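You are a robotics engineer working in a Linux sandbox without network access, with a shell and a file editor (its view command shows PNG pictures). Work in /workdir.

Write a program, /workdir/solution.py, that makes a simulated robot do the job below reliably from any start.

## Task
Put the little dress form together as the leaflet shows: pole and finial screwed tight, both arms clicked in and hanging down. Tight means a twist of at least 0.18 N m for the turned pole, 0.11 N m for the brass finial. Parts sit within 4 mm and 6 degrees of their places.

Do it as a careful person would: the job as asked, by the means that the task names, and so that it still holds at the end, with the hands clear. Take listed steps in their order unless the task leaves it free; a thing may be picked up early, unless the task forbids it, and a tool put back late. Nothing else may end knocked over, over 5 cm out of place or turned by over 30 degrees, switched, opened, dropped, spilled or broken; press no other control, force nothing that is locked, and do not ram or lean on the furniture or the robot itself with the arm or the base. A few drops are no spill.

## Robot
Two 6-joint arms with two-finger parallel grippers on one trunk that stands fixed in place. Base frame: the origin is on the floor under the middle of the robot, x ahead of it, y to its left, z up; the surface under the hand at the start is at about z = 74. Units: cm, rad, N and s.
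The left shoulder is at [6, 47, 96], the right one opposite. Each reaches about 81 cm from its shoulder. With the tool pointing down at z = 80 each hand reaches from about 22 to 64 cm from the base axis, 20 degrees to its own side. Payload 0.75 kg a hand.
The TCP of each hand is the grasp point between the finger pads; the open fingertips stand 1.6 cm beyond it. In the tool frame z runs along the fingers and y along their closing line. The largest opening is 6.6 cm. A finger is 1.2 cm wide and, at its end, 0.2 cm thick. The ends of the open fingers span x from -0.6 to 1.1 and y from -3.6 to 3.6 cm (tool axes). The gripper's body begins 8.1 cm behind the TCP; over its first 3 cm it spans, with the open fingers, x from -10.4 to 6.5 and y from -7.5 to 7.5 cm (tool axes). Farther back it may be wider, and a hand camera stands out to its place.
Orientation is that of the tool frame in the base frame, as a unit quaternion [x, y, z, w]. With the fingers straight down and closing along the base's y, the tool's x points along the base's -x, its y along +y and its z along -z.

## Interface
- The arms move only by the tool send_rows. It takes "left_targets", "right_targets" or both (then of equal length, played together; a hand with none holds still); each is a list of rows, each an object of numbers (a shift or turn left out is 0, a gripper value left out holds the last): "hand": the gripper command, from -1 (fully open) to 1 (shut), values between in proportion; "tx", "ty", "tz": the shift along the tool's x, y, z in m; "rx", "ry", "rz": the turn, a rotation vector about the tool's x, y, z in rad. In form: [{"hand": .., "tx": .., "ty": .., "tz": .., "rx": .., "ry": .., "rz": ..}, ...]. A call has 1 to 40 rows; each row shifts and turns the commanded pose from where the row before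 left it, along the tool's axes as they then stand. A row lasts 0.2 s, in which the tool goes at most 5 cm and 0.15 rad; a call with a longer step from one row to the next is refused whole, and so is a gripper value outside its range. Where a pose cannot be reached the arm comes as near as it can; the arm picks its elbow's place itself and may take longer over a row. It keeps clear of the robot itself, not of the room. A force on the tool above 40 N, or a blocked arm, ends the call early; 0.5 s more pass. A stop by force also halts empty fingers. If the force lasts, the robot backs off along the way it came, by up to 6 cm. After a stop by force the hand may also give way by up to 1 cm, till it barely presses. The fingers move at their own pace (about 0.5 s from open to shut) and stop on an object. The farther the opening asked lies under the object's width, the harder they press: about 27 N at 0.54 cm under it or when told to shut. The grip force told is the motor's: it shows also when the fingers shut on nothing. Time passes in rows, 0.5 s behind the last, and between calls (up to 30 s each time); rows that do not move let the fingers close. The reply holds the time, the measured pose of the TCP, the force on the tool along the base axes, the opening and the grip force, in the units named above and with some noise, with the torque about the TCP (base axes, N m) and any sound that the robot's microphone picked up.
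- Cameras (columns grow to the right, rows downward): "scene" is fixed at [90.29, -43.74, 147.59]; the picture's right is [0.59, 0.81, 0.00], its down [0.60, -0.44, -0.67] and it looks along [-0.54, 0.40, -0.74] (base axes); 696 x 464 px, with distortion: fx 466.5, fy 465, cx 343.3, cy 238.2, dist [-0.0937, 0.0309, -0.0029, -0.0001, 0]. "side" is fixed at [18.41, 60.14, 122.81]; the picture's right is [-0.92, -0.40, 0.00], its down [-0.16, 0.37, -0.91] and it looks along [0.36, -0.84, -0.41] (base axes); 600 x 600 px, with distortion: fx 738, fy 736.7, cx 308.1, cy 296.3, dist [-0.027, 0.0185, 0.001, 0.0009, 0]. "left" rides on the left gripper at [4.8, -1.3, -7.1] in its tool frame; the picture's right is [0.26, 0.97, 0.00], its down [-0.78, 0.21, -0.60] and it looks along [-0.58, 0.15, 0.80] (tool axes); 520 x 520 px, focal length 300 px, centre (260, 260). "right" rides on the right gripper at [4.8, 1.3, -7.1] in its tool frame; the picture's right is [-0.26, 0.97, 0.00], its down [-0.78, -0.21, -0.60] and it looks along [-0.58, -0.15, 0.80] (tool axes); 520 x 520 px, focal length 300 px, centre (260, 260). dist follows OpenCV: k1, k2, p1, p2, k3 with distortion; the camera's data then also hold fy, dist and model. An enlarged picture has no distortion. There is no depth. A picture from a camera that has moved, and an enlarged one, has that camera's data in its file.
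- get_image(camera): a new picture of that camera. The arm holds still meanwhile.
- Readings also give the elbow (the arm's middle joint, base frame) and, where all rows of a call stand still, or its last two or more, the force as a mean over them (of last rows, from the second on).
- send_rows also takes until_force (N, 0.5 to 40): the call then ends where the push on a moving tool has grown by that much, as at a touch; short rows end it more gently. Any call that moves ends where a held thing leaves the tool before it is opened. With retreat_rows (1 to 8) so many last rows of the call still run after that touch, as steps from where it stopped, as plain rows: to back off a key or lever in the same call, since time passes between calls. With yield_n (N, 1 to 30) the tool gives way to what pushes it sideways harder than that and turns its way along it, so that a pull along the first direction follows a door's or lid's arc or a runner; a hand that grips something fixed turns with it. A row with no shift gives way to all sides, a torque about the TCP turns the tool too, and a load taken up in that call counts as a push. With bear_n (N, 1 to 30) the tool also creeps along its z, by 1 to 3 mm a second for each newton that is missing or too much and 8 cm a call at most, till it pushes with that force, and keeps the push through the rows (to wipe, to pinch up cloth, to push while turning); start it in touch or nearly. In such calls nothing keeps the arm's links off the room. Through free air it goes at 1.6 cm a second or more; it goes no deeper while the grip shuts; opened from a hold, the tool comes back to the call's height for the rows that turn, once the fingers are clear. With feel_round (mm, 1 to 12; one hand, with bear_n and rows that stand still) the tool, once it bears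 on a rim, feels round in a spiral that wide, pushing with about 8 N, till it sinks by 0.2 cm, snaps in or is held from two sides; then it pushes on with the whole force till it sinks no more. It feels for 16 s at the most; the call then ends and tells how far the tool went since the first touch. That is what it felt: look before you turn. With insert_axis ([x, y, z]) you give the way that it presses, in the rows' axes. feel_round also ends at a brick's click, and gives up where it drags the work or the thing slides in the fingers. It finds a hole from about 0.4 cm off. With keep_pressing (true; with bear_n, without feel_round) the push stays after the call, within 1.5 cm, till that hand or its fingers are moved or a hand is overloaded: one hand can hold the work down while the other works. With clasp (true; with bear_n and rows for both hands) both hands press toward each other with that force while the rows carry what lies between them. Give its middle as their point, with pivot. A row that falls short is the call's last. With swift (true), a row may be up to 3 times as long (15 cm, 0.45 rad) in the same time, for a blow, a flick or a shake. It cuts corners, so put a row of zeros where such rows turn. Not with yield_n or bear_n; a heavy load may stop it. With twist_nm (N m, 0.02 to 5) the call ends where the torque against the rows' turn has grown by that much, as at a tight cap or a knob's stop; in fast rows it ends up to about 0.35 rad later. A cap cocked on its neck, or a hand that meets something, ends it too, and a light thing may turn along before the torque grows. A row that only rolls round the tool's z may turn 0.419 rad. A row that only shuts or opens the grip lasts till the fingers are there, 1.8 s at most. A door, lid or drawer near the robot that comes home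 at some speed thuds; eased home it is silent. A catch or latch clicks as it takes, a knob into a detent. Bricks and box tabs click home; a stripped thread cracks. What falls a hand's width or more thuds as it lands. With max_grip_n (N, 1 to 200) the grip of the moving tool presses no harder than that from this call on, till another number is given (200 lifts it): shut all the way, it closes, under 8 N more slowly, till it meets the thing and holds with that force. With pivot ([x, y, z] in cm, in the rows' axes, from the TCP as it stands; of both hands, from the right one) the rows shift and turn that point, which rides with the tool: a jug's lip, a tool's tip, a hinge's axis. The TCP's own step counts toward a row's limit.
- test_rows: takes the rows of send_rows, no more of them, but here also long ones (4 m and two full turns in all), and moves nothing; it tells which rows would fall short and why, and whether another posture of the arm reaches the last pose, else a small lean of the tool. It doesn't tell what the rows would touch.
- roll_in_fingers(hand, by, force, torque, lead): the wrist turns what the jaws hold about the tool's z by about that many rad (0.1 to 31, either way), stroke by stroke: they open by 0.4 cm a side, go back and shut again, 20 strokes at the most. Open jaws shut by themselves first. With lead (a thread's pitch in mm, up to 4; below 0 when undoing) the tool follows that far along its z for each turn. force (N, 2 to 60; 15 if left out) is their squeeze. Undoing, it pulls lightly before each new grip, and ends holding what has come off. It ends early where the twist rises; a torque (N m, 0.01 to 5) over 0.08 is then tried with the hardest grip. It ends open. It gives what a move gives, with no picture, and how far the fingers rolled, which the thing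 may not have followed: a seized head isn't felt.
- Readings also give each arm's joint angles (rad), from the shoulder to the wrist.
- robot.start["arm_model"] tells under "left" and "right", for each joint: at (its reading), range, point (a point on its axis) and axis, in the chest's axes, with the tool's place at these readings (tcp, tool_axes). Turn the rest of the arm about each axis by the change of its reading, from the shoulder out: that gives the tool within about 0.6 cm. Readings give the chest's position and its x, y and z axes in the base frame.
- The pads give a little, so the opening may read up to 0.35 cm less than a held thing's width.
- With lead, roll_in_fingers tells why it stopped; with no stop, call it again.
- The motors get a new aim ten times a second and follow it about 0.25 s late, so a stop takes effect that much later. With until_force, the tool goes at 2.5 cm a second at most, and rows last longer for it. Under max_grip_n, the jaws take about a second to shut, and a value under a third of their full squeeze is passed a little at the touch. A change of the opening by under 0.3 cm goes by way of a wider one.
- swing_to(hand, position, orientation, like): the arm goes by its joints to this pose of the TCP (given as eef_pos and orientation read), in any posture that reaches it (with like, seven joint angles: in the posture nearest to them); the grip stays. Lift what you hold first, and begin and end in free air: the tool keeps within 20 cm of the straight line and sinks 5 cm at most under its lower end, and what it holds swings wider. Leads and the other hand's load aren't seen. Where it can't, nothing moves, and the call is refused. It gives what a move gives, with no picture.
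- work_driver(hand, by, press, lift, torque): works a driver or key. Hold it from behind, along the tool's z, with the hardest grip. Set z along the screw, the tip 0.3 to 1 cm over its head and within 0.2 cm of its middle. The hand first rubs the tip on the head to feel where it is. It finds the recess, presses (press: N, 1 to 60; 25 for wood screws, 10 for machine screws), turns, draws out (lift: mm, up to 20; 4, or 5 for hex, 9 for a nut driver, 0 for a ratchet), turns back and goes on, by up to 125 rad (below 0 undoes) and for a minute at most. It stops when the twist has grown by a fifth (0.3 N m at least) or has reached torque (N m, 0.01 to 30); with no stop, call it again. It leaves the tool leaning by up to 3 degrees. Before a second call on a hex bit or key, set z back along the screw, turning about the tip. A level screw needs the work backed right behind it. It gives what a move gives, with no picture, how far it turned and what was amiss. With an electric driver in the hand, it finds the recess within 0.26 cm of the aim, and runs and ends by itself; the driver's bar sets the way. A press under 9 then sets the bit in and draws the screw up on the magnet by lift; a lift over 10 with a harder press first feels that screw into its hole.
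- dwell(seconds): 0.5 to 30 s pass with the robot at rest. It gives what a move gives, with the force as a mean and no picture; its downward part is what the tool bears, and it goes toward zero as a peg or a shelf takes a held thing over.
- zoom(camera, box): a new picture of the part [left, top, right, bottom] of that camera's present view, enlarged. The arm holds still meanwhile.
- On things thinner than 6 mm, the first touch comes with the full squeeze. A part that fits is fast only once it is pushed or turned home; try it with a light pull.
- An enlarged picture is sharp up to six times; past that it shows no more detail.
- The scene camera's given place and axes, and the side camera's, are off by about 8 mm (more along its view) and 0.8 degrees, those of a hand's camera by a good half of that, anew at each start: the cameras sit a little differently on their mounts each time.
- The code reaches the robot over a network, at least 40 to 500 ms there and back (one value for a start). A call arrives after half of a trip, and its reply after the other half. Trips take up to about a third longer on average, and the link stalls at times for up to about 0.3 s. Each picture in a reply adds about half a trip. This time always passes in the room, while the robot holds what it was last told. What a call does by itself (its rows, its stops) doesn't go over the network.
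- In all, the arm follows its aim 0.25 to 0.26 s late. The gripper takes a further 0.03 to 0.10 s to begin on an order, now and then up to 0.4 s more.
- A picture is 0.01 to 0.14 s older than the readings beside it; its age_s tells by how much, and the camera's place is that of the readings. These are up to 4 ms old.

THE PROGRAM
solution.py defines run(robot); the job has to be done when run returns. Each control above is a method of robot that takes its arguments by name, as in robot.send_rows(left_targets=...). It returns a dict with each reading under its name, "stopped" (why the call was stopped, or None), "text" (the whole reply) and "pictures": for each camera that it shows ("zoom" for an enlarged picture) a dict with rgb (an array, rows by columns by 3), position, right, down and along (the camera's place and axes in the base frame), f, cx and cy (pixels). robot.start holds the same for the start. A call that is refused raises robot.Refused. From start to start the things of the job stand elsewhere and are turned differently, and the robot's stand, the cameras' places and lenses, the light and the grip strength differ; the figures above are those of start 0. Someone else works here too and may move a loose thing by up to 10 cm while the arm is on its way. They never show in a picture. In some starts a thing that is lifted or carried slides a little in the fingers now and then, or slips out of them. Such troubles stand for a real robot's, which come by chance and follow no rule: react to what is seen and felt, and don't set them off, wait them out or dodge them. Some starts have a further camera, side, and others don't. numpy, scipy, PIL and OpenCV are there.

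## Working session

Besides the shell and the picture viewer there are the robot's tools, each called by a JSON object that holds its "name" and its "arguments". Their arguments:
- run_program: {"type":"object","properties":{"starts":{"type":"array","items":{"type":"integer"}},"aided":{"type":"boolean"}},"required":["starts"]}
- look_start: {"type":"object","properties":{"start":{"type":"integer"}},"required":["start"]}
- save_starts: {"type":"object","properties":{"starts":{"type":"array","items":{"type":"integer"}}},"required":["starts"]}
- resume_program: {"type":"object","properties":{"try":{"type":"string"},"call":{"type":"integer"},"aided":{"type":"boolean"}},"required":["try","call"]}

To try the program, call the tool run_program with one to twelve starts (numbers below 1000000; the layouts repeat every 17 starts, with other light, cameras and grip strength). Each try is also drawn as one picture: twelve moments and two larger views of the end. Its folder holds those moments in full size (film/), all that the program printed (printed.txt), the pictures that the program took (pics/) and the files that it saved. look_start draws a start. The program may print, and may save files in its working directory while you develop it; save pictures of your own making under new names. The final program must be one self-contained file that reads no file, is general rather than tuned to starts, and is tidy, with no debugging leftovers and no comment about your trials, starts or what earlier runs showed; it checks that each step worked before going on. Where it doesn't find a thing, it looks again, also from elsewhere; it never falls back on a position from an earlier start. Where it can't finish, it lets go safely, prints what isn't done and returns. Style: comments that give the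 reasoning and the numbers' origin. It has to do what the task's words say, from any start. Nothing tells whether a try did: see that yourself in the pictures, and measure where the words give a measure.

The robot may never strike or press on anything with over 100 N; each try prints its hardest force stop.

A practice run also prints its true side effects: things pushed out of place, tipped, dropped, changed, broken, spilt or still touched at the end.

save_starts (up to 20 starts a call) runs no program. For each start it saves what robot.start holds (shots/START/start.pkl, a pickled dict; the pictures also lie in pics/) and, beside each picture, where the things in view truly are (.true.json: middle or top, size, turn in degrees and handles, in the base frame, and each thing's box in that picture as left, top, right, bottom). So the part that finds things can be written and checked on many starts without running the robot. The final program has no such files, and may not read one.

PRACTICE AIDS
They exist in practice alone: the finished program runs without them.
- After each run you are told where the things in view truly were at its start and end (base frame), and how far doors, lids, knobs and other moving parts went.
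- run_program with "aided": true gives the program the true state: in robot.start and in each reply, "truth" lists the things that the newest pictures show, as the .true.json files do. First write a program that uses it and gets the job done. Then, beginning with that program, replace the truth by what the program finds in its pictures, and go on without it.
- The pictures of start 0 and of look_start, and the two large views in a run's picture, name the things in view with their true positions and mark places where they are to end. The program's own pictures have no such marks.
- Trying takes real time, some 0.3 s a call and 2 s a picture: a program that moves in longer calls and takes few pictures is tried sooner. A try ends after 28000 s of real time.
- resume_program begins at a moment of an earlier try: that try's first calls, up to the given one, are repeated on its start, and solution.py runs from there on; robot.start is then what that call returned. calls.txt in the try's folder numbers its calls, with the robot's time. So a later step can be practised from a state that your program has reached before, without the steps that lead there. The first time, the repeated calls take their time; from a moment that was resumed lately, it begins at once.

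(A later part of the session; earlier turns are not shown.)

```bash
cd /workdir; cat src/60_room.py src/70_sight.py
```

```text
# ---------------------------------------------------------------------------------------------
# The room: parts, what the arms have to keep clear of, and ways through it
# ---------------------------------------------------------------------------------------------
def skin_points(solids, gap=0.7):
    """Points all over the solids, about gap apart."""
    points = []
    for solid in solids:
        rows = np.arange(len(solid.z))
        for k in np.interp(np.linspace(0, solid.run[-1], int(solid.run[-1] / gap) + 2), solid.run, rows):
            count = max(1, int(2 * np.pi * np.interp(k, rows, solid.radius[:, 0]) / gap + 0.99))
            ring = solid.surface(np.full(count, k), np.arange(count) * 2 * np.pi / count)[0]
            points.append(carry(solid.pose, ring))
    return np.concatenate(points)


def hull_of(points):
    """A coarse convex solid round the points: their extremes in 26 directions."""
    directions = np.array([d for d in itertools.product((-1, 0, 1), repeat=3) if any(d)])
    return Block(points[np.unique((points @ directions.T).argmax(0))])


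def to_segments(points, a, b):
    """Distances (n, k) of k points from n segments."""
    along = b - a
    t = np.clip(((points - a[:, None]) * along[:, None]).sum(2) / (along * along).sum(1)[:, None], 0, 1)
    return np.linalg.norm(points - a[:, None] - t[..., None] * along[:, None], axis=2)


class Part(Body):
    def __init__(self, belief, name, solids, heavy=False):
        super().__init__(belief, None, np.eye(4), np.zeros(6))
        self.name, self.solids, self.heavy, self.known = name, solids, heavy, False
        self.points = skin_points(solids)
        self.hull = hull_of(self.points)
        self.middle = (self.points.min(0) + self.points.max(0)) / 2
        self.size = np.linalg.norm(self.points - self.middle, axis=1).max()
        self.girth = np.median(np.ptp(self.points, axis=0)) / 2

    @property
    def centre(self):
        return carry(self.pose, self.middle)

    @property
    def corners(self):
        return carry(self.pose, self.hull.corners)

    @property
    def stuffed(self):
        return self.solids[0].colour == "linen"

    def rests(self):
        """The poses in which the part is laid out, about the table's origin, without their twins."""
        if self.solids is ARM:
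            # It lies with its peg level; the thick end lifts its axis by 0.022.
            rest = frame(UP * 0.99, about(1, np.pi / 2 - 0.022) @ about(2, np.pi / 2))
            rest = shifted(rest, -carry(rest @ ARM[0].pose, ARM[0].middle) * [1, 1, 0])
            return [frame(R=about(2, yaw)) @ rest for yaw in np.arange(45) * 8 * DEG]
        return [frame(R=about(2, yaw)) for yaw in np.arange(9 if self.stuffed else 1) * 20 * DEG]

    def twins(self, pose):
        """A stuffed part looks much the same after half a turn about its length."""
        axis = self.solids[0].pose
        return [pose, pose @ axis @ frame(R=about(2, np.pi)) @ inverse(axis)] if self.stuffed else [pose]

    def tipped(self, tools, ends):
        """Whether these tool poses tip a heavy part so far that it would swivel in the fingers."""
        up = ends[0, 2, :3]
        limit = max(12 * DEG, angle_between(up, ends[1, 2, :3]) + 12 * DEG)
        return self.heavy and (tools[:, 2, :3] @ up).min() < np.cos(limit)

    def rides_on(self, other):
        node = self
        while isinstance(node, Body) and node is not other:
            node = node.parent
        return node is other


class Room:
    """Knows where things are, and plans the arms' ways between them."""
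    LINK = 3.8  # radius of the arms' links
    CELL = 0.5  # of the table's map

    def __init__(self, hands, parts):
        self.hands, self.parts = hands, parts
        self.cells = grid(*BENCH, self.CELL)
        self.bare, self.clutter = np.zeros(len(self.cells), bool), np.zeros((0, 3))
        self.reaches = np.array([[52.0, 0]])  # (x, y) as far out as the table is known to be open

    @property
    def floor(self):
        """Travel stays above the cotton reels, and above the torso's height while that is not found."""
        return TABLE_Z + (3 if all(p.known for p in self.parts if p.solids is TORSO) else 22)

    def leaflet_x(self, y):
        """The leaflet stands behind all parts, askew by a few degrees at the most."""
        return (self.reaches[:, 0] - 0.15 * np.abs(np.asarray(y)[..., None] - self.reaches[:, 1])).max(-1)

    def as_image(self, cells):
        return cells.reshape(-1, int(np.ptp(BENCH[:, 1]) / self.CELL)).astype(np.uint8)

    def pixels(self, points):
        return (points[..., 1::-1] - BENCH[0, ::-1]) / self.CELL

    def covered(self, parts, margin=0.0):
        """The table's map, marked where these parts stand."""
        image = self.as_image(np.zeros(len(self.cells)))
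        for part in parts:
            cv2.fillConvexPoly(image, cv2.convexHull(np.rint(self.pixels(part.corners)).astype(np.int32)), 1)
        return cv2.distanceTransform(1 - image, cv2.DIST_L2, 5) * self.CELL <= margin

    def map_table(self, searches):
        """Find the bare table, what stands on it besides the parts, and the leaflet's foot line."""
        shown, plain = np.zeros((2, len(self.cells)))
        for search in searches:
            search.refresh()
            seen = search.view.shows(self.cells, search.robot_screens() + self.part_screens([]))
            shown += seen
            plain += seen & pick(search.plain, search.view.project(self.cells))
        # Tall things hide what lies behind them, so a third of the views is enough.
        under_parts = self.covered(self.parts, 1.6)
        bare = cv2.morphologyEx(self.as_image(plain > shown / 3) | under_parts, cv2.MORPH_OPEN, np.ones((5, 5)))
        bare = cv2.morphologyEx(bare, cv2.MORPH_CLOSE, np.ones((3, 3)))
        islands = cv2.connectedComponents(bare, connectivity=4)[1]
        self.bare = np.isin(islands, islands[under_parts & (bare > 0)])
        outline = cv2.fillConvexPoly(0 * bare, cv2.convexHull(cv2.findNonZero(self.bare.astype(np.uint8))), 1)
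        things = (cv2.erode(outline, np.ones((7, 7))) > 0) & ~self.bare & (self.as_image(shown > 0) > 0)
        things[1::2] = things[:, 1::2] = False
        # Bobbins and reels are all taken to be as high as the reels, 4.4 cm.
        self.clutter = np.vstack([self.cells[things.ravel()] + UP * z for z in (1.5, 4.4)])
        centres = np.array([p.centre for p in self.parts])
        column, row = np.rint(self.pixels(centres)).astype(int).T
        beyond = np.pad(self.bare[row.max():, column.min():column.max()], ((0, 1), (0, 0)))
        foot_line = centres[:, 0].max() + np.median(beyond.argmin(0)) * self.CELL
        self.reaches = np.array([(max(p.corners[:, 0].max() + 1, foot_line), p.centre[1]) for p in self.parts])

    def space(self, points, but):
        """How far points over the table are from its rim and from all that stands on it."""
        free = self.bare & ~self.covered([p for p in self.parts if p.known and p not in but])
        distance = cv2.distanceTransform(np.pad(free, 1).astype(np.uint8), cv2.DIST_L2, 5) * self.CELL
        return pick(distance, self.pixels(points) + 1)

    def other(self, hand):
        return next(h for h in self.hands if h is not hand)

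    def part_screens(self, but):
        return [(p.pose, p.solids) for p in self.parts if p.known and p not in but]

    def screens(self, camera, but=()):
        """All that can hide something from the camera, as (pose, solids) pairs."""
        screens = self.part_screens(but)
        for hand in self.hands:
            if hand in but:
                continue
            palm, *fingers = hand.solids()
            screens += fingers
            if hand.camera is not camera:
                _, elbow, wrist, _ = chain(hand.shoulder, hand.joints + hand.linkage.errors[:6])
                screens += [palm] + [(frame(a, turn_between(UP, unit(b - a))), [LINK_BLOCK])
                                     for a, b in ((wrist, elbow), (elbow, hand.shoulder))]
        return screens

    def furniture(self, points, floor):
        """Distance from the table, the robot's own plate and the leaflet, which leans back."""
        x, y, z = np.moveaxis(points, -1, 0)
        plate = np.maximum(x - 19, z - 83.5)
        leaflet = np.maximum(0.9 * (self.leaflet_x(y) + 0.45 * (z - TABLE_Z) - x), z - TABLE_Z - 27)
        return np.minimum(z - floor, np.minimum(plate, leaflet))

    def obstacles(self, hand, but):
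        """Points with radii: the parts, the clutter and the other arm."""
        points = [self.clutter] + [carry(p.pose, p.points) for p in self.parts
                                   if p.known and p not in but and not p.rides_on(hand.linkage)]
        radii = [np.zeros(sum(map(len, points)))]
        other = self.other(hand)
        if other not in but:
            _, elbow, wrist, _ = chain(other.shoulder, other.joints + other.linkage.errors[:6])
            links = np.vstack([np.linspace(other.shoulder, elbow, 12), np.linspace(elbow, wrist, 12)])
            shell = np.vstack([carry(pose, s.shell) for pose, solids in other.solids() for s in solids])
            points += [links, shell]
            radii += [np.full(len(links), self.LINK + 1), np.full(len(shell), 0.5)]
        return np.vstack(points), np.concatenate(radii)

    def clearance(self, hand, postures, gap=None, load=None, but=(), floor=TABLE_Z, enough=5.0):
        """For each posture, how far the arm stays from all else, up to `enough`. `load` is a
        list of (part, its pose in the tool); what the hand holds now, if left out."""
        postures = np.atleast_2d(postures)
        tools = hand.linkage.tool(postures)
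        _, elbows, wrists, _ = chain(hand.shoulder, postures + hand.linkage.errors[:6])
        if load is None:
            load = [(p, inverse(hand.pose) @ p.pose) for p in self.parts if p.rides_on(hand.linkage)]
        pieces = [(pose, s) for pose, solids in hand.solids(np.eye(4), gap) for s in solids]
        pieces += [(pose, part.hull) for part, pose in load]
        corners = np.vstack([carry(pose, s.corners) for pose, s in pieces])
        corners = np.einsum("nij,kj->nki", tools[:, :3, :3], corners) + tools[:, None, :3, 3]
        links = np.linspace(elbows, wrists, 4).swapaxes(0, 1)
        clear = np.minimum(self.furniture(corners, floor).min(1), self.furniture(links, floor).min(1) - self.LINK)
        clear = np.minimum(clear, enough)
        points, radii = self.obstacles(hand, [*but, *(part for part, _ in load)])
        if len(points):
            clear = np.minimum(clear, (to_segments(points, elbows, wrists) - radii).min(1) - self.LINK)
            local = np.einsum("nki,nij->nkj", points - tools[:, None, :3, 3], tools[:, :3, :3])
            for pose, solid in pieces:
                box_of = carry(pose, solid.corners)
                pad = enough + radii[:, None]
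                i, k = np.nonzero(((local > box_of.min(0) - pad) & (local < box_of.max(0) + pad)).all(2))
                np.minimum.at(clear, i, solid.distance(carry(inverse(pose), local[i, k])) - radii[k])
        return clear

    def raised(self, hand, q, height):
        """A posture with the tool higher up, drawn in and tipped outward as far as that takes."""
        pose = hand.linkage.tool(q)
        outward = level(heading(pose[:3, 3] - hand.shoulder))
        for inward, tip in [(0, 0), (0.3, 0.015), (0.6, 0.03), (0.9, 0.045)]:
            twist = height * np.r_[UP - inward * outward, tip * np.cross(outward, UP)]
            for higher in hand.postures(nudged(pose, twist)):
                if np.abs(higher - q).max() < 0.6 + 0.04 * height:
                    return higher
        return None

    def plan(self, hand, goal, gap=None, margin=2.5):
        """Waypoints to goal. Near either end the way may be as tight as that end is."""
        start, floor = hand.joints, self.floor
        gap = max(hand.gap, gap or 0)
        ends = hand.linkage.tool(np.array([start, goal]))
        at_ends = self.clearance(hand, [start, goal], gap, floor=floor)

        def free(a, b):
            line = np.linspace(a, b, int(np.abs((b - a) * [60, 60, 45, 20, 20, 12]).sum() / 2.5) + 2)
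            tools = hand.linkage.tool(line)
            away = (np.linalg.norm(tools[:, None, :3, 3] - ends[:, :3, 3], axis=2)
                    + 3 * np.linalg.norm(tools[:, None, :3, :3] - ends[:, :3, :3], axis=(2, 3)))
            needed = np.minimum(margin, (at_ends - 0.3 + 0.15 * away).min(1))
            if roomy(line[1:]).min() < min(roomy(start), 0) or hand.held is not None and hand.held.tipped(tools, ends):
                return False
            return all((self.clearance(hand, line[i::4], gap, floor=floor, enough=margin) >= needed[i::4]).all()
                       for i in range(min(4, len(line))))

        if free(start, goal):
            return [goal]
        outs, ins = [start], [goal]
        for height in (4, 9, 15, 22, 30):
            for ladder, end in ((outs, start), (ins, goal)):
                higher = self.raised(hand, end, height)
                if higher is not None and free(ladder[-1], higher):
                    ladder.append(higher)
                    for i, j in itertools.product(range(len(outs)), range(len(ins))):
                        if (outs[i] is higher or ins[j] is higher) and free(outs[i], ins[j]):
                            return self.shortened(outs[:i + 1] + ins[j::-1], free)
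        # Two trees of random postures grow toward each other.
        random, trees = np.random.default_rng(0), [[outs[:i + 1] for i in range(len(outs))],
                                                   [ins[:i + 1] for i in range(len(ins))]]
        for attempt in range(150):
            q = np.clip((start + goal) / 2 + [0, -0.4, 0, 0, 0, 0] + random.normal(size=6) * 0.45,
                        JOINT_LOW + [0.1, 0.1, 0.5, 0.1, 0.1, 0.1], JOINT_HIGH - 0.1)
            q[4] = np.copysign(max(abs(q[4]), hand.STRAIGHT), q[4])
            joined = []
            for tree in trees:
                branch = min(tree, key=lambda b: np.abs(b[-1] - q).sum())
                if free(branch[-1], q):
                    tree.append(branch + [q])
                    joined.append(branch)
            if len(joined) == 2:
                return self.shortened(joined[0] + [q] + joined[1][::-1], free)
        raise Trouble(f"no free way for the {hand.side} arm")

    @staticmethod
    def shortened(way, free):
        short = [way[0]]
        for i in range(1, len(way) - 1):
            if not free(short[-1], way[i + 1]):
                short.append(way[i])
        return short[1:] + way[-1:]

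    def go(self, hand, goal, gap=None):
        hand.travel(self.plan(hand, goal, gap), 3.5 if hand.held is None else 2.5, gap)


LINK_BLOCK = box((-3, 3), (-3, 3), (-3, FOREARM + 3))
# ---------------------------------------------------------------------------------------------
# Sight: aiming a camera, and feeding what it shows to the belief
# ---------------------------------------------------------------------------------------------
FOUND_PRIOR = np.diag([0.25, 0.25, 0.1, 0.015, 0.015, 0.1]) ** 2  # of a guess from a search


class Sight:
    def __init__(self, robot, belief, room):
        self.robot, self.belief, self.room = robot, belief, room
        self.fixed = [Camera(belief, None, camera_pose(picture), [0.8] * 3 + [0.012] * 3, name, robot)
                      for name, picture in robot.start["pictures"].items() if name not in SHOULDER]

    def snap(self, camera, points=None, border=0.0):
        """A new picture, enlarged to the points and `border` cm round them if they are given."""
        lens, name, box_ = camera.preview(), camera.name, None
        if points is not None:
            pixel = np.clip(lens.project(points), 0, lens.size)
            border = border * lens.focal / np.linalg.norm(np.mean(points, 0) - lens.eye)
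            # Enlarged pictures keep the camera's proportions, and are sharp up to six times.
            part = max(((np.ptp(pixel, axis=0) + 2 * border) / lens.size).max(), 1 / 6)
            if part < 0.85:
                half = lens.size * part / 2
                middle = np.clip((pixel.min(0) + pixel.max(0)) / 2, half, lens.size - half)
                box_ = [int(round(v)) for v in np.r_[middle - half, middle + half]]
        if box_ is None:
            picture = self.robot.get_image(camera=name)["pictures"][name]
        else:
            picture = self.robot.zoom(camera=name, box=box_)["pictures"]["zoom"]
        for hand in self.room.hands:
            if hand.camera is camera:
                hand.locate(camera_pose(picture) @ inverse(hand.mount), hand.joints, 0.01)
        view = View(picture)
        view.camera, view.pose = camera, camera.pose
        view.joints = None if camera.parent is None else camera.parent.joints
        return view

    def relative(self, part, node):
        """How the part's pose, seen from a camera or another node, depends on the state."""
        point = part.pose[:3, 3]
        return part.sensitivity(point) - node.sensitivity(point)

    def doubt(self, part, node, point=None):
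        """The largest standard deviation of where a point of the part is, seen from node."""
        point = part.centre if point is None else point
        spread = self.belief.spread(part.sensitivity(point) - node.sensitivity(point))
        return np.sqrt(np.linalg.eigvalsh(spread[:3, :3])[-1])

    def fit(self, view, part):
        view.pose = view.camera.pose
        return Fit(view, part.solids, part.pose, self.belief.spread(self.relative(part, view.camera)),
                   self.room.screens(view.camera, [part]))

    def take_in(self, view, part, fit):
        """A whole fit may be off by 0.2 mm and 4 mrad, and its size tells the distance to 0.4 %."""
        along = np.r_[(part.pose[:3, 3] - view.eye) * 0.004, 0, 0, 0]
        slop = np.diag([0.02] * 3 + [0.004] * 3) ** 2 + np.outer(along, along)
        fade = np.linalg.inv(np.eye(6) + fit.information @ slop)
        self.belief.update(self.relative(part, view.camera), fade @ fit.information, fade @ fit.evidence)
        view.pose = view.camera.pose

    def measure(self, view, part):
        """True if the part shows where it is believed to be, False if not, None if it is hidden."""
        middle = view.project(part.centre)
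        reach = part.size * view.focal / np.linalg.norm(part.centre - view.eye)
        if (middle < -reach).any() or (middle > view.size + reach).any() or \
                (part.centre - view.eye) @ view.pose[:3, 2] < 2:
            return None
        fit = self.fit(view, part)
        if fit.count < (20 if fit.share > 0.25 else 60):
            return None
        if fit.support < 0.62 or fit.surprise > 35:
            return False
        # Where the search was wide, a partial match may well be something else.
        if self.doubt(part, view.camera) > 0.3 * part.girth and (fit.share < 0.7 or fit.support < 0.75):
            return None
        self.take_in(view, part, fit)
        return True

    def measure_all(self, view, first=()):
        """Fit every known part. Large, hard and well-known ones go first and steady the others.
        If most of those then fail, the first match was a false one and is taken back."""
        parts = sorted((p for p in self.room.parts if p.known),
                       key=lambda p: self.doubt(p, view.camera) / p.girth * (1 + 2 * p.stuffed) - 0.02 * (p in first))
        saved, loose = self.belief.save(), {p: self.doubt(p, view.camera) > 0.4 for p in parts}
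        for _ in range(3):
            seen = {part: self.measure(view, part) for part in parts}
            shown = [part for part in parts if seen[part]]
            if not shown or not loose[shown[0]] or list(seen.values()).count(False) <= len(shown):
                return seen
            self.belief.restore(saved)
            parts.append(parts.pop(parts.index(shown[0])))
        return dict.fromkeys(parts)

    def look(self, camera, *parts, points=None):
        """Take a picture of these parts, or of these points on them, and tell which showed."""
        if points is None and parts:
            points = np.vstack([p.corners for p in parts])
        border = 0.6 + 2.5 * max((self.doubt(p, camera) for p in parts), default=0)
        seen = self.measure_all(self.snap(camera, points, border), parts)
        return [seen[part] for part in parts]

    def scan(self, camera, points=None):
        """Take a wide view, measure the known parts in it and make it ready for searching."""
        view = self.snap(camera, points, 2)
        seen = self.measure_all(view)
        search = Search(view, self.room.screens(camera, self.room.parts))
        search.seen = seen
        return search

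    def judge(self, part, pose, searches):
        """(weight of evidence, mean edge support, mean colour match, fitted pose) over the views."""
        rows, screens = [], self.room.part_screens([part])
        for search in searches:
            hiding = search.robot_screens() + screens
            if search.view.shows(carry(pose, part.hull.corners), hiding).mean() > 0.3:
                fit = Fit(search.view, part.solids, pose, FOUND_PRIOR, hiding)
                if fit.share > 0.4 and fit.count >= 15:
                    rows.append([fit.share, fit.edges.px_per_cm, fit.support, search.colour_match(part.solids, fit.pose, hiding),
                                 *fit.twist * [1, 1, 0, 0, 0, 1]])
        if not rows:
            return 0, 0, 0, pose
        rows = np.array(rows)
        support, tint, *twist = np.average(rows[:, 2:], 0, rows[:, 0] * np.minimum(rows[:, 1], 16))
        return rows[:, 0].sum(), support, tint, nudged(pose, np.array(twist))

    def find(self, part, searches, evidence=1.6, sweep=True):
        """Search the views for a loose part. What one of them suggests must hold up in all."""
        others = [p for p in self.room.parts if p.known and not p.rides_on(part)]
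        candidates = [(1, part.pose)] if part.known else []
        for search in searches:
            search.refresh()
        for search in searches[:6 * sweep]:
            for guess in search.guesses(part.solids, part.rests(), [p.corners for p in others]):
                _, support, tint, pose = self.judge(part, guess, [search])
                points = carry(pose, part.points)
                if support > 0.55 and tint > 0.3 and \
                        all(p.hull.distance(carry(inverse(p.pose), points)).min() > -0.3 for p in others):
                    candidates.append((support, pose))
        twins = [twin for pose in distinct(candidates, 5) for twin in part.twins(pose)]
        for keep in (3, 1):
            verdicts = [self.judge(part, pose, searches) for pose in twins]
            verdicts = sorted((v for v in verdicts if v[0] >= evidence), key=lambda v: -v[1] - 0.6 * v[2])[:keep]
            twins = [v[3] for v in verdicts]
        if not verdicts:
            return False
        _, support, tint, pose = verdicts[0]
        if support < (0.62 if part.stuffed else 0.76) or support + 0.6 * tint < 1.0:
            return False
        part.put(None, pose, [0.8, 0.8, 0.02, *[0.015 if part.solids is ARM else 0.001] * 2, 0.06])
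        part.known = True
        return True

    def viewpoints(self, hand, target, distances, rolls=(0,)):
        """(posture, direction from target to camera, distance) that put target a little above
        the picture's middle, where the fingers are not."""
        mount = hand.camera.local
        ray = mount[:3, :3] @ unit([0, -0.22, 1])
        across = unit(np.array([0, 1, 0]) - ray * ray[1])
        in_tool = np.c_[np.cross(across, ray), across, ray]
        outward = heading(target - hand.shoulder)
        for azimuth, elevation, distance, roll in itertools.product(
                outward + np.arange(-120, 121, 20) * DEG, np.arange(12, 90, 12) * DEG, distances, rolls):
            axes = tool_axes(azimuth, np.pi / 2 - elevation, roll)
            R = axes @ in_tool.T
            for q in hand.postures(frame(target - distance * axes[:, 2] - R @ mount[:3, 3], R)):
                yield q, -axes[:, 2], distance

    def aim(self, hand, points, distance, dislike, rolls=(0,), but=(), part=None):
        """Move to the least disliked viewpoint that shows most of the points. It is disliked the
        more, the less it shows of the edges of `part`."""
        points = np.atleast_2d(points)
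        viewpoints = self.viewpoints(hand, points.mean(0), distance * np.array([1, 1.3, 1.7]), rolls)
        queue = sorted((dislike(direction) + 0.8 * np.log(far / distance) + 0.06 * np.abs(q - hand.joints).sum()
                        + 0.15 * abs(q[3]) + 0.3 * (q[4] < 0), False, tuple(q)) for q, direction, far in viewpoints)
        screens, ways_tried = self.room.screens(hand.camera, [hand, *but]), 0
        while queue and ways_tried < 4:
            cost, checked, q = heapq.heappop(queue)
            if checked:
                try:
                    way = self.room.plan(hand, np.array(q), OPEN)
                except Trouble:
                    ways_tried += 1
                    continue
                hand.travel(way, gap=OPEN)
                return True
            view = hand.camera.preview(hand.linkage.tool(np.array(q)) @ hand.camera.local)
            if view.shows(points, screens).mean() >= 0.7 and \
                    self.room.clearance(hand, q, OPEN, floor=self.room.floor - 0.5, enough=3.5)[0] >= 3:
                if part is not None:
                    hiding = self.room.screens(hand.camera, [hand, part])
                    cost += 6 * max(0.5 - Edges(view, part.solids, part.pose, hiding, 2).share, 0)
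                heapq.heappush(queue, (cost, True, q))
        return False


def from_about(azimuth, elevation):
    """A dislike for viewpoints: their angle from this direction, as seen from the target."""
    wish = level(azimuth) * np.cos(elevation) + UP * np.sin(elevation)
    return lambda direction: 1.5 * angle_between(direction, wish)
```

```bash
cd /workdir; cat src/80_skills.py src/82_survey.py
```

```text
# ---------------------------------------------------------------------------------------------
# Handling: picking parts up and putting them down
# ---------------------------------------------------------------------------------------------
# Where each part is held: height on its axis, width there, and how far beyond the TCP.
HOLDS = {"iron foot": (3.2, 0.58, 0.8), "pin dish": (0.85, 5.57, 1.0), "turned pole": (3.8, 2.6, 1.0),
         "brass collar": (0.75, 3.0, 1.0), "linen torso": (19.3, 2.7, 0.9), "neck cap": (0.7, 3.06, 1.0),
         "brass finial": (1.9, 2.4, 0.5), "padded arm": (-3.0, 2.0, 0.9)}
# To be shifted only, a padded arm is held at its balance point, or lower if that is out of reach.
ARM_HOLDS = [(-6, 1.8, 0.9), (-9, 1.6, 0.9), (-12, 1.4, 0.9)]
YAWS = np.arange(24) * 15 * DEG


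class Grasp:
    """The tool's pose in a part's frame, and the postures to take and to leave the part."""

    def __init__(self, local, width, cost):
        self.local, self.width, self.cost = local, width, cost
        self.gap = min(width + 2.2, OPEN)


Move = namedtuple("Move", "cost hand grasp goal taking leaving")
# seat: the part's final pose in the base's frame; out: the way off it, in the same frame;
# entry: how far out the tip meets the mouth; mouth: where they meet, in the base's frame;
# loose: how far out a threaded part comes to rest before it is turned.
Mate = namedtuple("Mate", "base seat out entry mouth loose")
PEG = 0.98


def stacked(base, seat, top, loose=0.0):
    """The seat and the stud's top are heights on the base."""
    return Mate(base, frame(UP * seat), UP, top - seat, UP * top, loose)


def awkwardness(q):
    """The wrist is least exact when nearly straight, and a rolled forearm settles slowly."""
    return 0.3 * abs(q[3]) + 0.08 * abs(q[5]) + 3 * max(0.45 - abs(q[4]), 0) + 0.3 * (q[4] < 0) + max(0.7 - q[2], 0)


class Handler:
    def __init__(self, robot):
        robot = Link(robot)
        self.robot, self.belief = robot, Belief()
        self.hands = self.left, self.right = [Hand(robot, self.belief, side) for side in SHOULDER]
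        shapes = [("iron foot", FOOT, True), ("pin dish", DISH), ("turned pole", POLE), ("brass collar", COLLAR),
                  ("linen torso", TORSO, True), ("neck cap", CAP), ("brass finial", FINIAL),
                  ("padded arm", ARM), ("padded arm", ARM)]
        self.parts = [Part(self.belief, *shape) for shape in shapes]
        self.foot, self.dish, self.pole, self.collar, self.torso, self.cap, self.finial, *self.arms = self.parts
        self.mates = {self.dish: stacked(self.foot, 2.2, 4), self.pole: stacked(self.foot, 2.6, 4, 0.4),
                      self.collar: stacked(self.pole, 6.5, 12.6), self.torso: stacked(self.pole, 7.88, 12.6),
                      self.cap: stacked(self.torso, 20, 21.9), self.finial: stacked(self.torso, 21, 21.9, 0.46)}
        self.room = Room(self.hands, self.parts)
        self.sight = Sight(robot, self.belief, self.room)

    def socket(self, side):
        mouth = SOCKET * [side, 1, 1]
        return Mate(self.torso, frame(mouth, about(2, np.pi * (side > 0))), np.array([side, 0, 0.0]), PEG, mouth, 0.0)

    def stack(self):
        return [part for part in self.parts if part.rides_on(self.foot)]

    def grasps(self, part, pitches=range(-140, 141, 10), hold=None):
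        """Ways to hold a part across its axis, the fingers leaning from it by so many degrees."""
        height, width, beyond = hold or HOLDS[part.name]
        # A padded arm is pinched in line with its peg, which leaves the peg's way free.
        azimuths, ideal = ((np.pi / 2, -np.pi / 2), 90) if part in self.arms else (YAWS, 0)
        grasps = []
        for pitch, azimuth in itertools.product(pitches, azimuths):
            R = tool_axes(azimuth, pitch * DEG)
            tool = part.pose @ part.solids[0].pose @ frame(UP * height - R[:, 2] * beyond, R)
            if abs(tool[2, 1]) < 0.3 and tool[2, 2] < 0.05:
                lowest = carry(tool, FINGERS[1].corners)[:, 2].min()
                local = inverse(part.pose) @ shifted(tool, UP * max(TABLE_Z + 0.22 - lowest, 0))
                if min(block.distance(carry(inverse(local), part.points)).min() for block in PALM) > 0.2:
                    lean = abs(abs(pitch) - ideal) * DEG
                    cost = lean * (0.3 if part is self.torso else 1.2) + 0.2 * max(-6 - height, 0)
                    grasps.append(Grasp(local, width, cost))
        return grasps

    @staticmethod
    def stand_off(pose, part, tool):
        """How far the tool backs along its fingers till they are well clear of the part."""
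        local = carry(inverse(tool) @ pose, part.points)
        return np.clip(TIP + 2.5 - local[np.abs(local[:, 0]) < 2, 2].min(initial=0), 5, 12)

    def rate(self, hand, tools, gap, load, but):
        """(cost, postures) for running through tool poses; None if out of reach or blocked."""
        for q in sorted(hand.postures(tools[0]), key=awkwardness):
            postures = [q]
            try:
                for tool in tools[1:]:
                    postures.append(hand.posture(tool, postures[-1], 0.05))
            except Trouble:
                continue
            # The fingertips may come close to the table; nothing else should come close to anything.
            clear = self.room.clearance(hand, postures, gap, load, [*but, self.room.other(hand)], TABLE_Z - 1.5, 2).min()
            palm = carry(tools[0], np.vstack([block.corners for block in PALM]))[:, 2].min() - TABLE_Z
            clear = min(clear, palm - 0.5)
            if clear > 0.4:
                return awkwardness(q) + 0.8 * max(1.6 - clear, 0) ** 2, postures
        return None

    def choose(self, part, grasps, goals, approach, hands, fine=False, but=()):
        """The cheapest way to take the part to one of the goals, (cost, pose) pairs, where it
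        arrives against the vector `approach`, given in the goal's axes. `fine` work there is
        unsteady with a stretched elbow."""
        quick, exact, options = {}, {}, []

        def at_least(hand, tool):
            key = hand.side, (tool.round(2) + 0).tobytes()
            if key not in quick:
                quick[key] = min(map(awkwardness, hand.postures(tool)), default=np.inf)
            return quick[key], key

        for hand, grasp in itertools.product(hands, grasps):
            taking, take_key = at_least(hand, part.pose @ grasp.local)
            for cost, goal in goals if taking < np.inf else ():
                leaving, leave_key = at_least(hand, goal @ grasp.local)
                if leaving < np.inf:
                    options.append((grasp.cost + cost + taking + leaving, cost, hand, grasp, goal, take_key, leave_key))
        best = None
        for bound, cost, hand, grasp, goal, take_key, leave_key in sorted(options, key=lambda option: option[0]):
            if best is not None and bound >= best.cost:
                break
            if take_key not in exact:
                tool = part.pose @ grasp.local
                back = self.stand_off(part.pose, part, tool)
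                tools = [tool, shifted(tool, UP * 3), tool @ frame((0, 0, -back / 2)), tool @ frame((0, 0, -back))]
                exact[take_key] = self.rate(hand, tools, grasp.gap, [], [part])
            if exact[take_key] and leave_key not in exact:
                tool = goal @ grasp.local
                tools = [tool, tool @ frame((0, 0, -4)), goal @ frame(approach) @ grasp.local]
                exact[leave_key] = self.rate(hand, tools, min(grasp.width + 1, OPEN), [], [part, *but])
            if exact[take_key] and exact[leave_key]:
                (taking_cost, taking), (leaving_cost, leaving) = exact[take_key], exact[leave_key]
                cost += grasp.cost + taking_cost + leaving_cost + 5 * fine * max(1.1 - leaving[-1][2], 0)
                if best is None or cost < best.cost:
                    way = hand.linkage.tool(np.linspace(taking[1], leaving[-1], 7))
                    if not part.tipped(way, way[[0, -1]]):
                        best = Move(cost, hand, grasp, goal, taking, leaving)
        return best

    def park(self, hand):
        """Folded up in front of its own shoulder, the arm is out of the other's way."""
        posture = np.array([-0.3 * np.sign(hand.shoulder[1]), -0.45, 1.9, 0, 1.35, 0])
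        if np.abs(posture - hand.joints).max() > 0.1:
            self.room.go(hand, posture)

    def go(self, hand, postures, gap=None):
        """Go to the last of the postures. The other arm gives way if it is near any of them."""
        other = self.room.other(hand)
        if not other.shut and self.room.clearance(hand, postures, OPEN, [], self.parts, 0).min() < 4 and \
                self.room.clearance(hand, postures, OPEN, [], [*self.parts, other], 0).min() > \
                self.room.clearance(hand, postures, OPEN, [], self.parts, 0).min():
            self.park(other)
        try:
            self.room.go(hand, postures[-1], gap)
        except Trouble:
            if other.shut:
                raise
            self.park(other)
            self.room.go(hand, postures[-1], gap)

    def close_on(self, hand, part, grasp, postures, force=200):
        """Approach, look again, and close the fingers."""
        self.go(hand, postures, OPEN)
        for back in (1.8, 0):
            if not self.sight.look(hand.camera, part)[0] and back:
                raise Trouble(f"the {part.name} is not where it was")
            tool = part.pose @ grasp.local
            if back:
                hand.settle(tool @ frame((0, 0, -self.stand_off(part.pose, part, tool))), 0.3, 1)
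                hand.grip(grasp.gap)
            hand.glide(tool @ frame((0, 0, -back)))
        hand.settle(tool, 0.1, 2)
        hand.grip(0, force)

    def take(self, part, move):
        """Pick the part up. It then rides on the hand."""
        hand, grasp = move.hand, move.grasp
        self.close_on(hand, part, grasp, move.taking)
        if not -0.5 < hand.gap - grasp.width < 0.3:
            raise Trouble(f"the fingers closed to {hand.gap:.1f} cm on the {part.name}")
        self.attach(hand, part, grasp)
        lifted = shifted(hand.pose, UP * 3)
        hand.glide(lifted)
        hand.settle(lifted, 0.6, 2)

    def attach(self, hand, part, grasp):
        """The jaws centre the part between them and set it parallel to their faces."""
        doubt = self.sight.doubt(part, hand.linkage)
        in_tool = inverse(hand.pose) @ part.pose
        axis = (in_tool @ part.solids[0].pose)[:3, 2]
        in_tool[:3, :3] = turn_between(axis, unit(axis * [1, 0, 1])) @ in_tool[:3, :3]
        in_tool[1, 3] -= carry(in_tool, grasp.local[:3, 3] + grasp.local[:3, 2])[1]
        rolled = 0.08 if part in self.arms else 0.02  # the first finger to touch rolls a lying part
        part.put(hand.linkage, hand.pose @ in_tool, [doubt + 0.08, 0.08, doubt + 0.05 + rolled, rolled, 0.03, 0.02])
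        hand.held = part

    def tool_for(self, hand, pose):
        """Where the tool has to be for the part that it holds to be at pose."""
        return pose @ inverse(hand.held.local)

    def let_go(self, hand, parent, pose, sd, opening=1.2):
        """Open the fingers a little and back off along them."""
        part = hand.held
        hand.grip(hand.gap + opening)
        part.put(parent, pose, sd)
        hand.held = hand.way_out = None
        self.back_off(hand, part)

    def back_off(self, hand, part):
        back = self.stand_off(part.pose, part, hand.pose)
        for share in (1, 0.7, 0.4):
            try:
                return hand.glide(hand.pose @ frame((0, 0, -back * share)), 1.5)
            except Trouble:
                continue

    def put_down(self, part, move):
        hand = move.hand
        self.go(hand, move.leaving)
        self.sight.look(hand.camera, part)
        for height in (2, 1.4, 0.9):
            hand.feed(self.tool_for(hand, shifted(move.goal, UP * height)), gain=0.7)
        hand.push(self.tool_for(hand, shifted(move.goal, UP * -2)), 8 if part is self.foot else 3.5)
        standing = frame(np.r_[part.pose[:2, 3], move.goal[2, 3]], move.goal[:3, :3])
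        self.let_go(hand, None, standing, [0.3, 0.3, 0.01, 0.001, 0.001, 0.05])
        return self.sight.look(hand.camera, part)[0]
# ---------------------------------------------------------------------------------------------
# Surveying: finding the parts, and learning the arms' errors from the same pictures
# ---------------------------------------------------------------------------------------------
class Surveyor(Handler):
    def view_from(self, hand, target, distance, swing=0.0, elevation=65, roll=0.0):
        """A wide view of the table round target, from the hand's own side; a list of one or none."""
        target, other = np.r_[target[:2], TABLE_Z + 1], self.room.other(hand)
        if not other.shut:
            self.park(other)
        dislike = from_about(heading(hand.shoulder - target) + swing, elevation * DEG)
        low = [part for part in self.parts if part is not self.torso or np.linalg.norm(part.pose[:3, 3] - target) < 7]
        if hand.shut or not self.sight.aim(hand, target, distance, dislike, (roll,), low):
            return []
        return [self.sight.scan(hand.camera)]

    def wide_views(self):
        """Views of the whole bench, each from another place."""
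        for hand in self.hands:
            if not hand.shut:
                self.park(hand)
        for camera in self.sight.fixed:
            yield self.sight.scan(camera, grid(BENCH[0] + [5, 12], BENCH[1] - [7, 12], 4))
        for x, swing, elevation, distance in ((41, 0, 65, 40), (50, 0.8, 50, 32), (34, -0.8, 75, 30)):
            for hand in self.hands:
                for y in np.sign(hand.shoulder[1]) * np.array([17, -10]):
                    yield from self.view_from(hand, (x, y), distance, swing, elevation)

    def calibration_views(self, hand):
        """Rolled both ways and from three sides: that tells the joints' offsets apart."""
        middle = np.mean([p.centre for p in self.parts if p.known and not p.stuffed], 0)
        middle[1] += 4 * np.sign(hand.shoulder[1])
        for view in ((26, 0, 65, 1.3), (24, 0.7, 40), (24, -0.7, 40), (26, 0, 65, -1.3), (28, 0, 25)):
            yield from self.view_from(hand, middle, *view)

    def gather(self, parts, searches, views, least=0):
        """Take views till these parts are found."""
        while True:
            for part in parts if len(searches) >= least else ():
                if not part.known:
                    self.sight.find(part, searches[::-1])
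            missing = [part.name for part in parts if not part.known]
            if not missing:
                return
            search = next(views, None)
            if search is None:
                raise Trouble(f"the {missing[0]} is nowhere to be seen")
            searches.append(search)

    def anchored(self, views):
        """Views are tied to each other by the parts that nothing else resembles."""
        for search in views:
            for part in (self.foot, self.dish, self.pole):
                if not part.known and self.sight.find(part, [search], 0.7):
                    self.belief.loosen(part.slot, [3, 3, 0, 0, 0, 0])
                    fit = Fit(search.view, part.solids, part.pose, FOUND_PRIOR, search.robot_screens())
                    self.sight.take_in(search.view, part, fit)
                    search.seen[part] = True
            if any(search.seen.values()):
                yield search

    def survey(self):
        for hand in self.hands:
            higher = self.room.raised(hand, hand.joints, TABLE_Z + 32 - hand.pose[2, 3])
            if hand.pose[2, 3] < TABLE_Z + 30 and higher is not None:
                hand.travel([higher])
        searches, views = [], self.anchored(self.wide_views())
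        standing = sorted((p for p in self.parts if p not in self.arms), key=lambda p: -p.girth)
        self.gather(standing, searches, views, len(self.sight.fixed) + 4)
        close = [search for hand in self.hands[::-1] for search in self.calibration_views(hand)]
        # The padded arms stand out little from the table, so they wait for all these views.
        searches[:0] = close
        self.gather(self.arms, searches, views)
        for arm in self.arms:
            self.check_side(arm)
        self.room.map_table(searches)

    def check_side(self, arm):
        """Look straight down on a padded arm, to see on which side its peg is."""
        hand = min(self.hands, key=lambda h: np.linalg.norm(h.shoulder - arm.centre))
        for search in self.view_from(hand, arm.pose[:3, 3], 20, 0, 80):
            if self.sight.find(arm, [search], 0.7, sweep=False):
                self.sight.measure(search.view, arm)

    def look_round(self):
        """See that the loose parts are still in their places, and search for those that are not."""
        loose = sorted((p for p in self.parts if p.parent is None), key=lambda p: -p.girth)
        searches, views = [], (search for search in self.wide_views() if any(search.seen.values()))
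        for search in views:
            searches.append(search)
            verdicts = {p: [s.seen.get(p) for s in searches] for p in loose if p.known}
            if len(searches) >= 3 and all(v.count(True) + v.count(False) for v in verdicts.values()):
                break
        for part in loose:
            if part.known and not any(search.seen.get(part) for search in searches):
                part.known = False
        lost = [arm for arm in self.arms if not arm.known]
        self.gather(loose, searches, itertools.chain(views, self.wide_views()))
        for arm in lost:
            self.check_side(arm)
```

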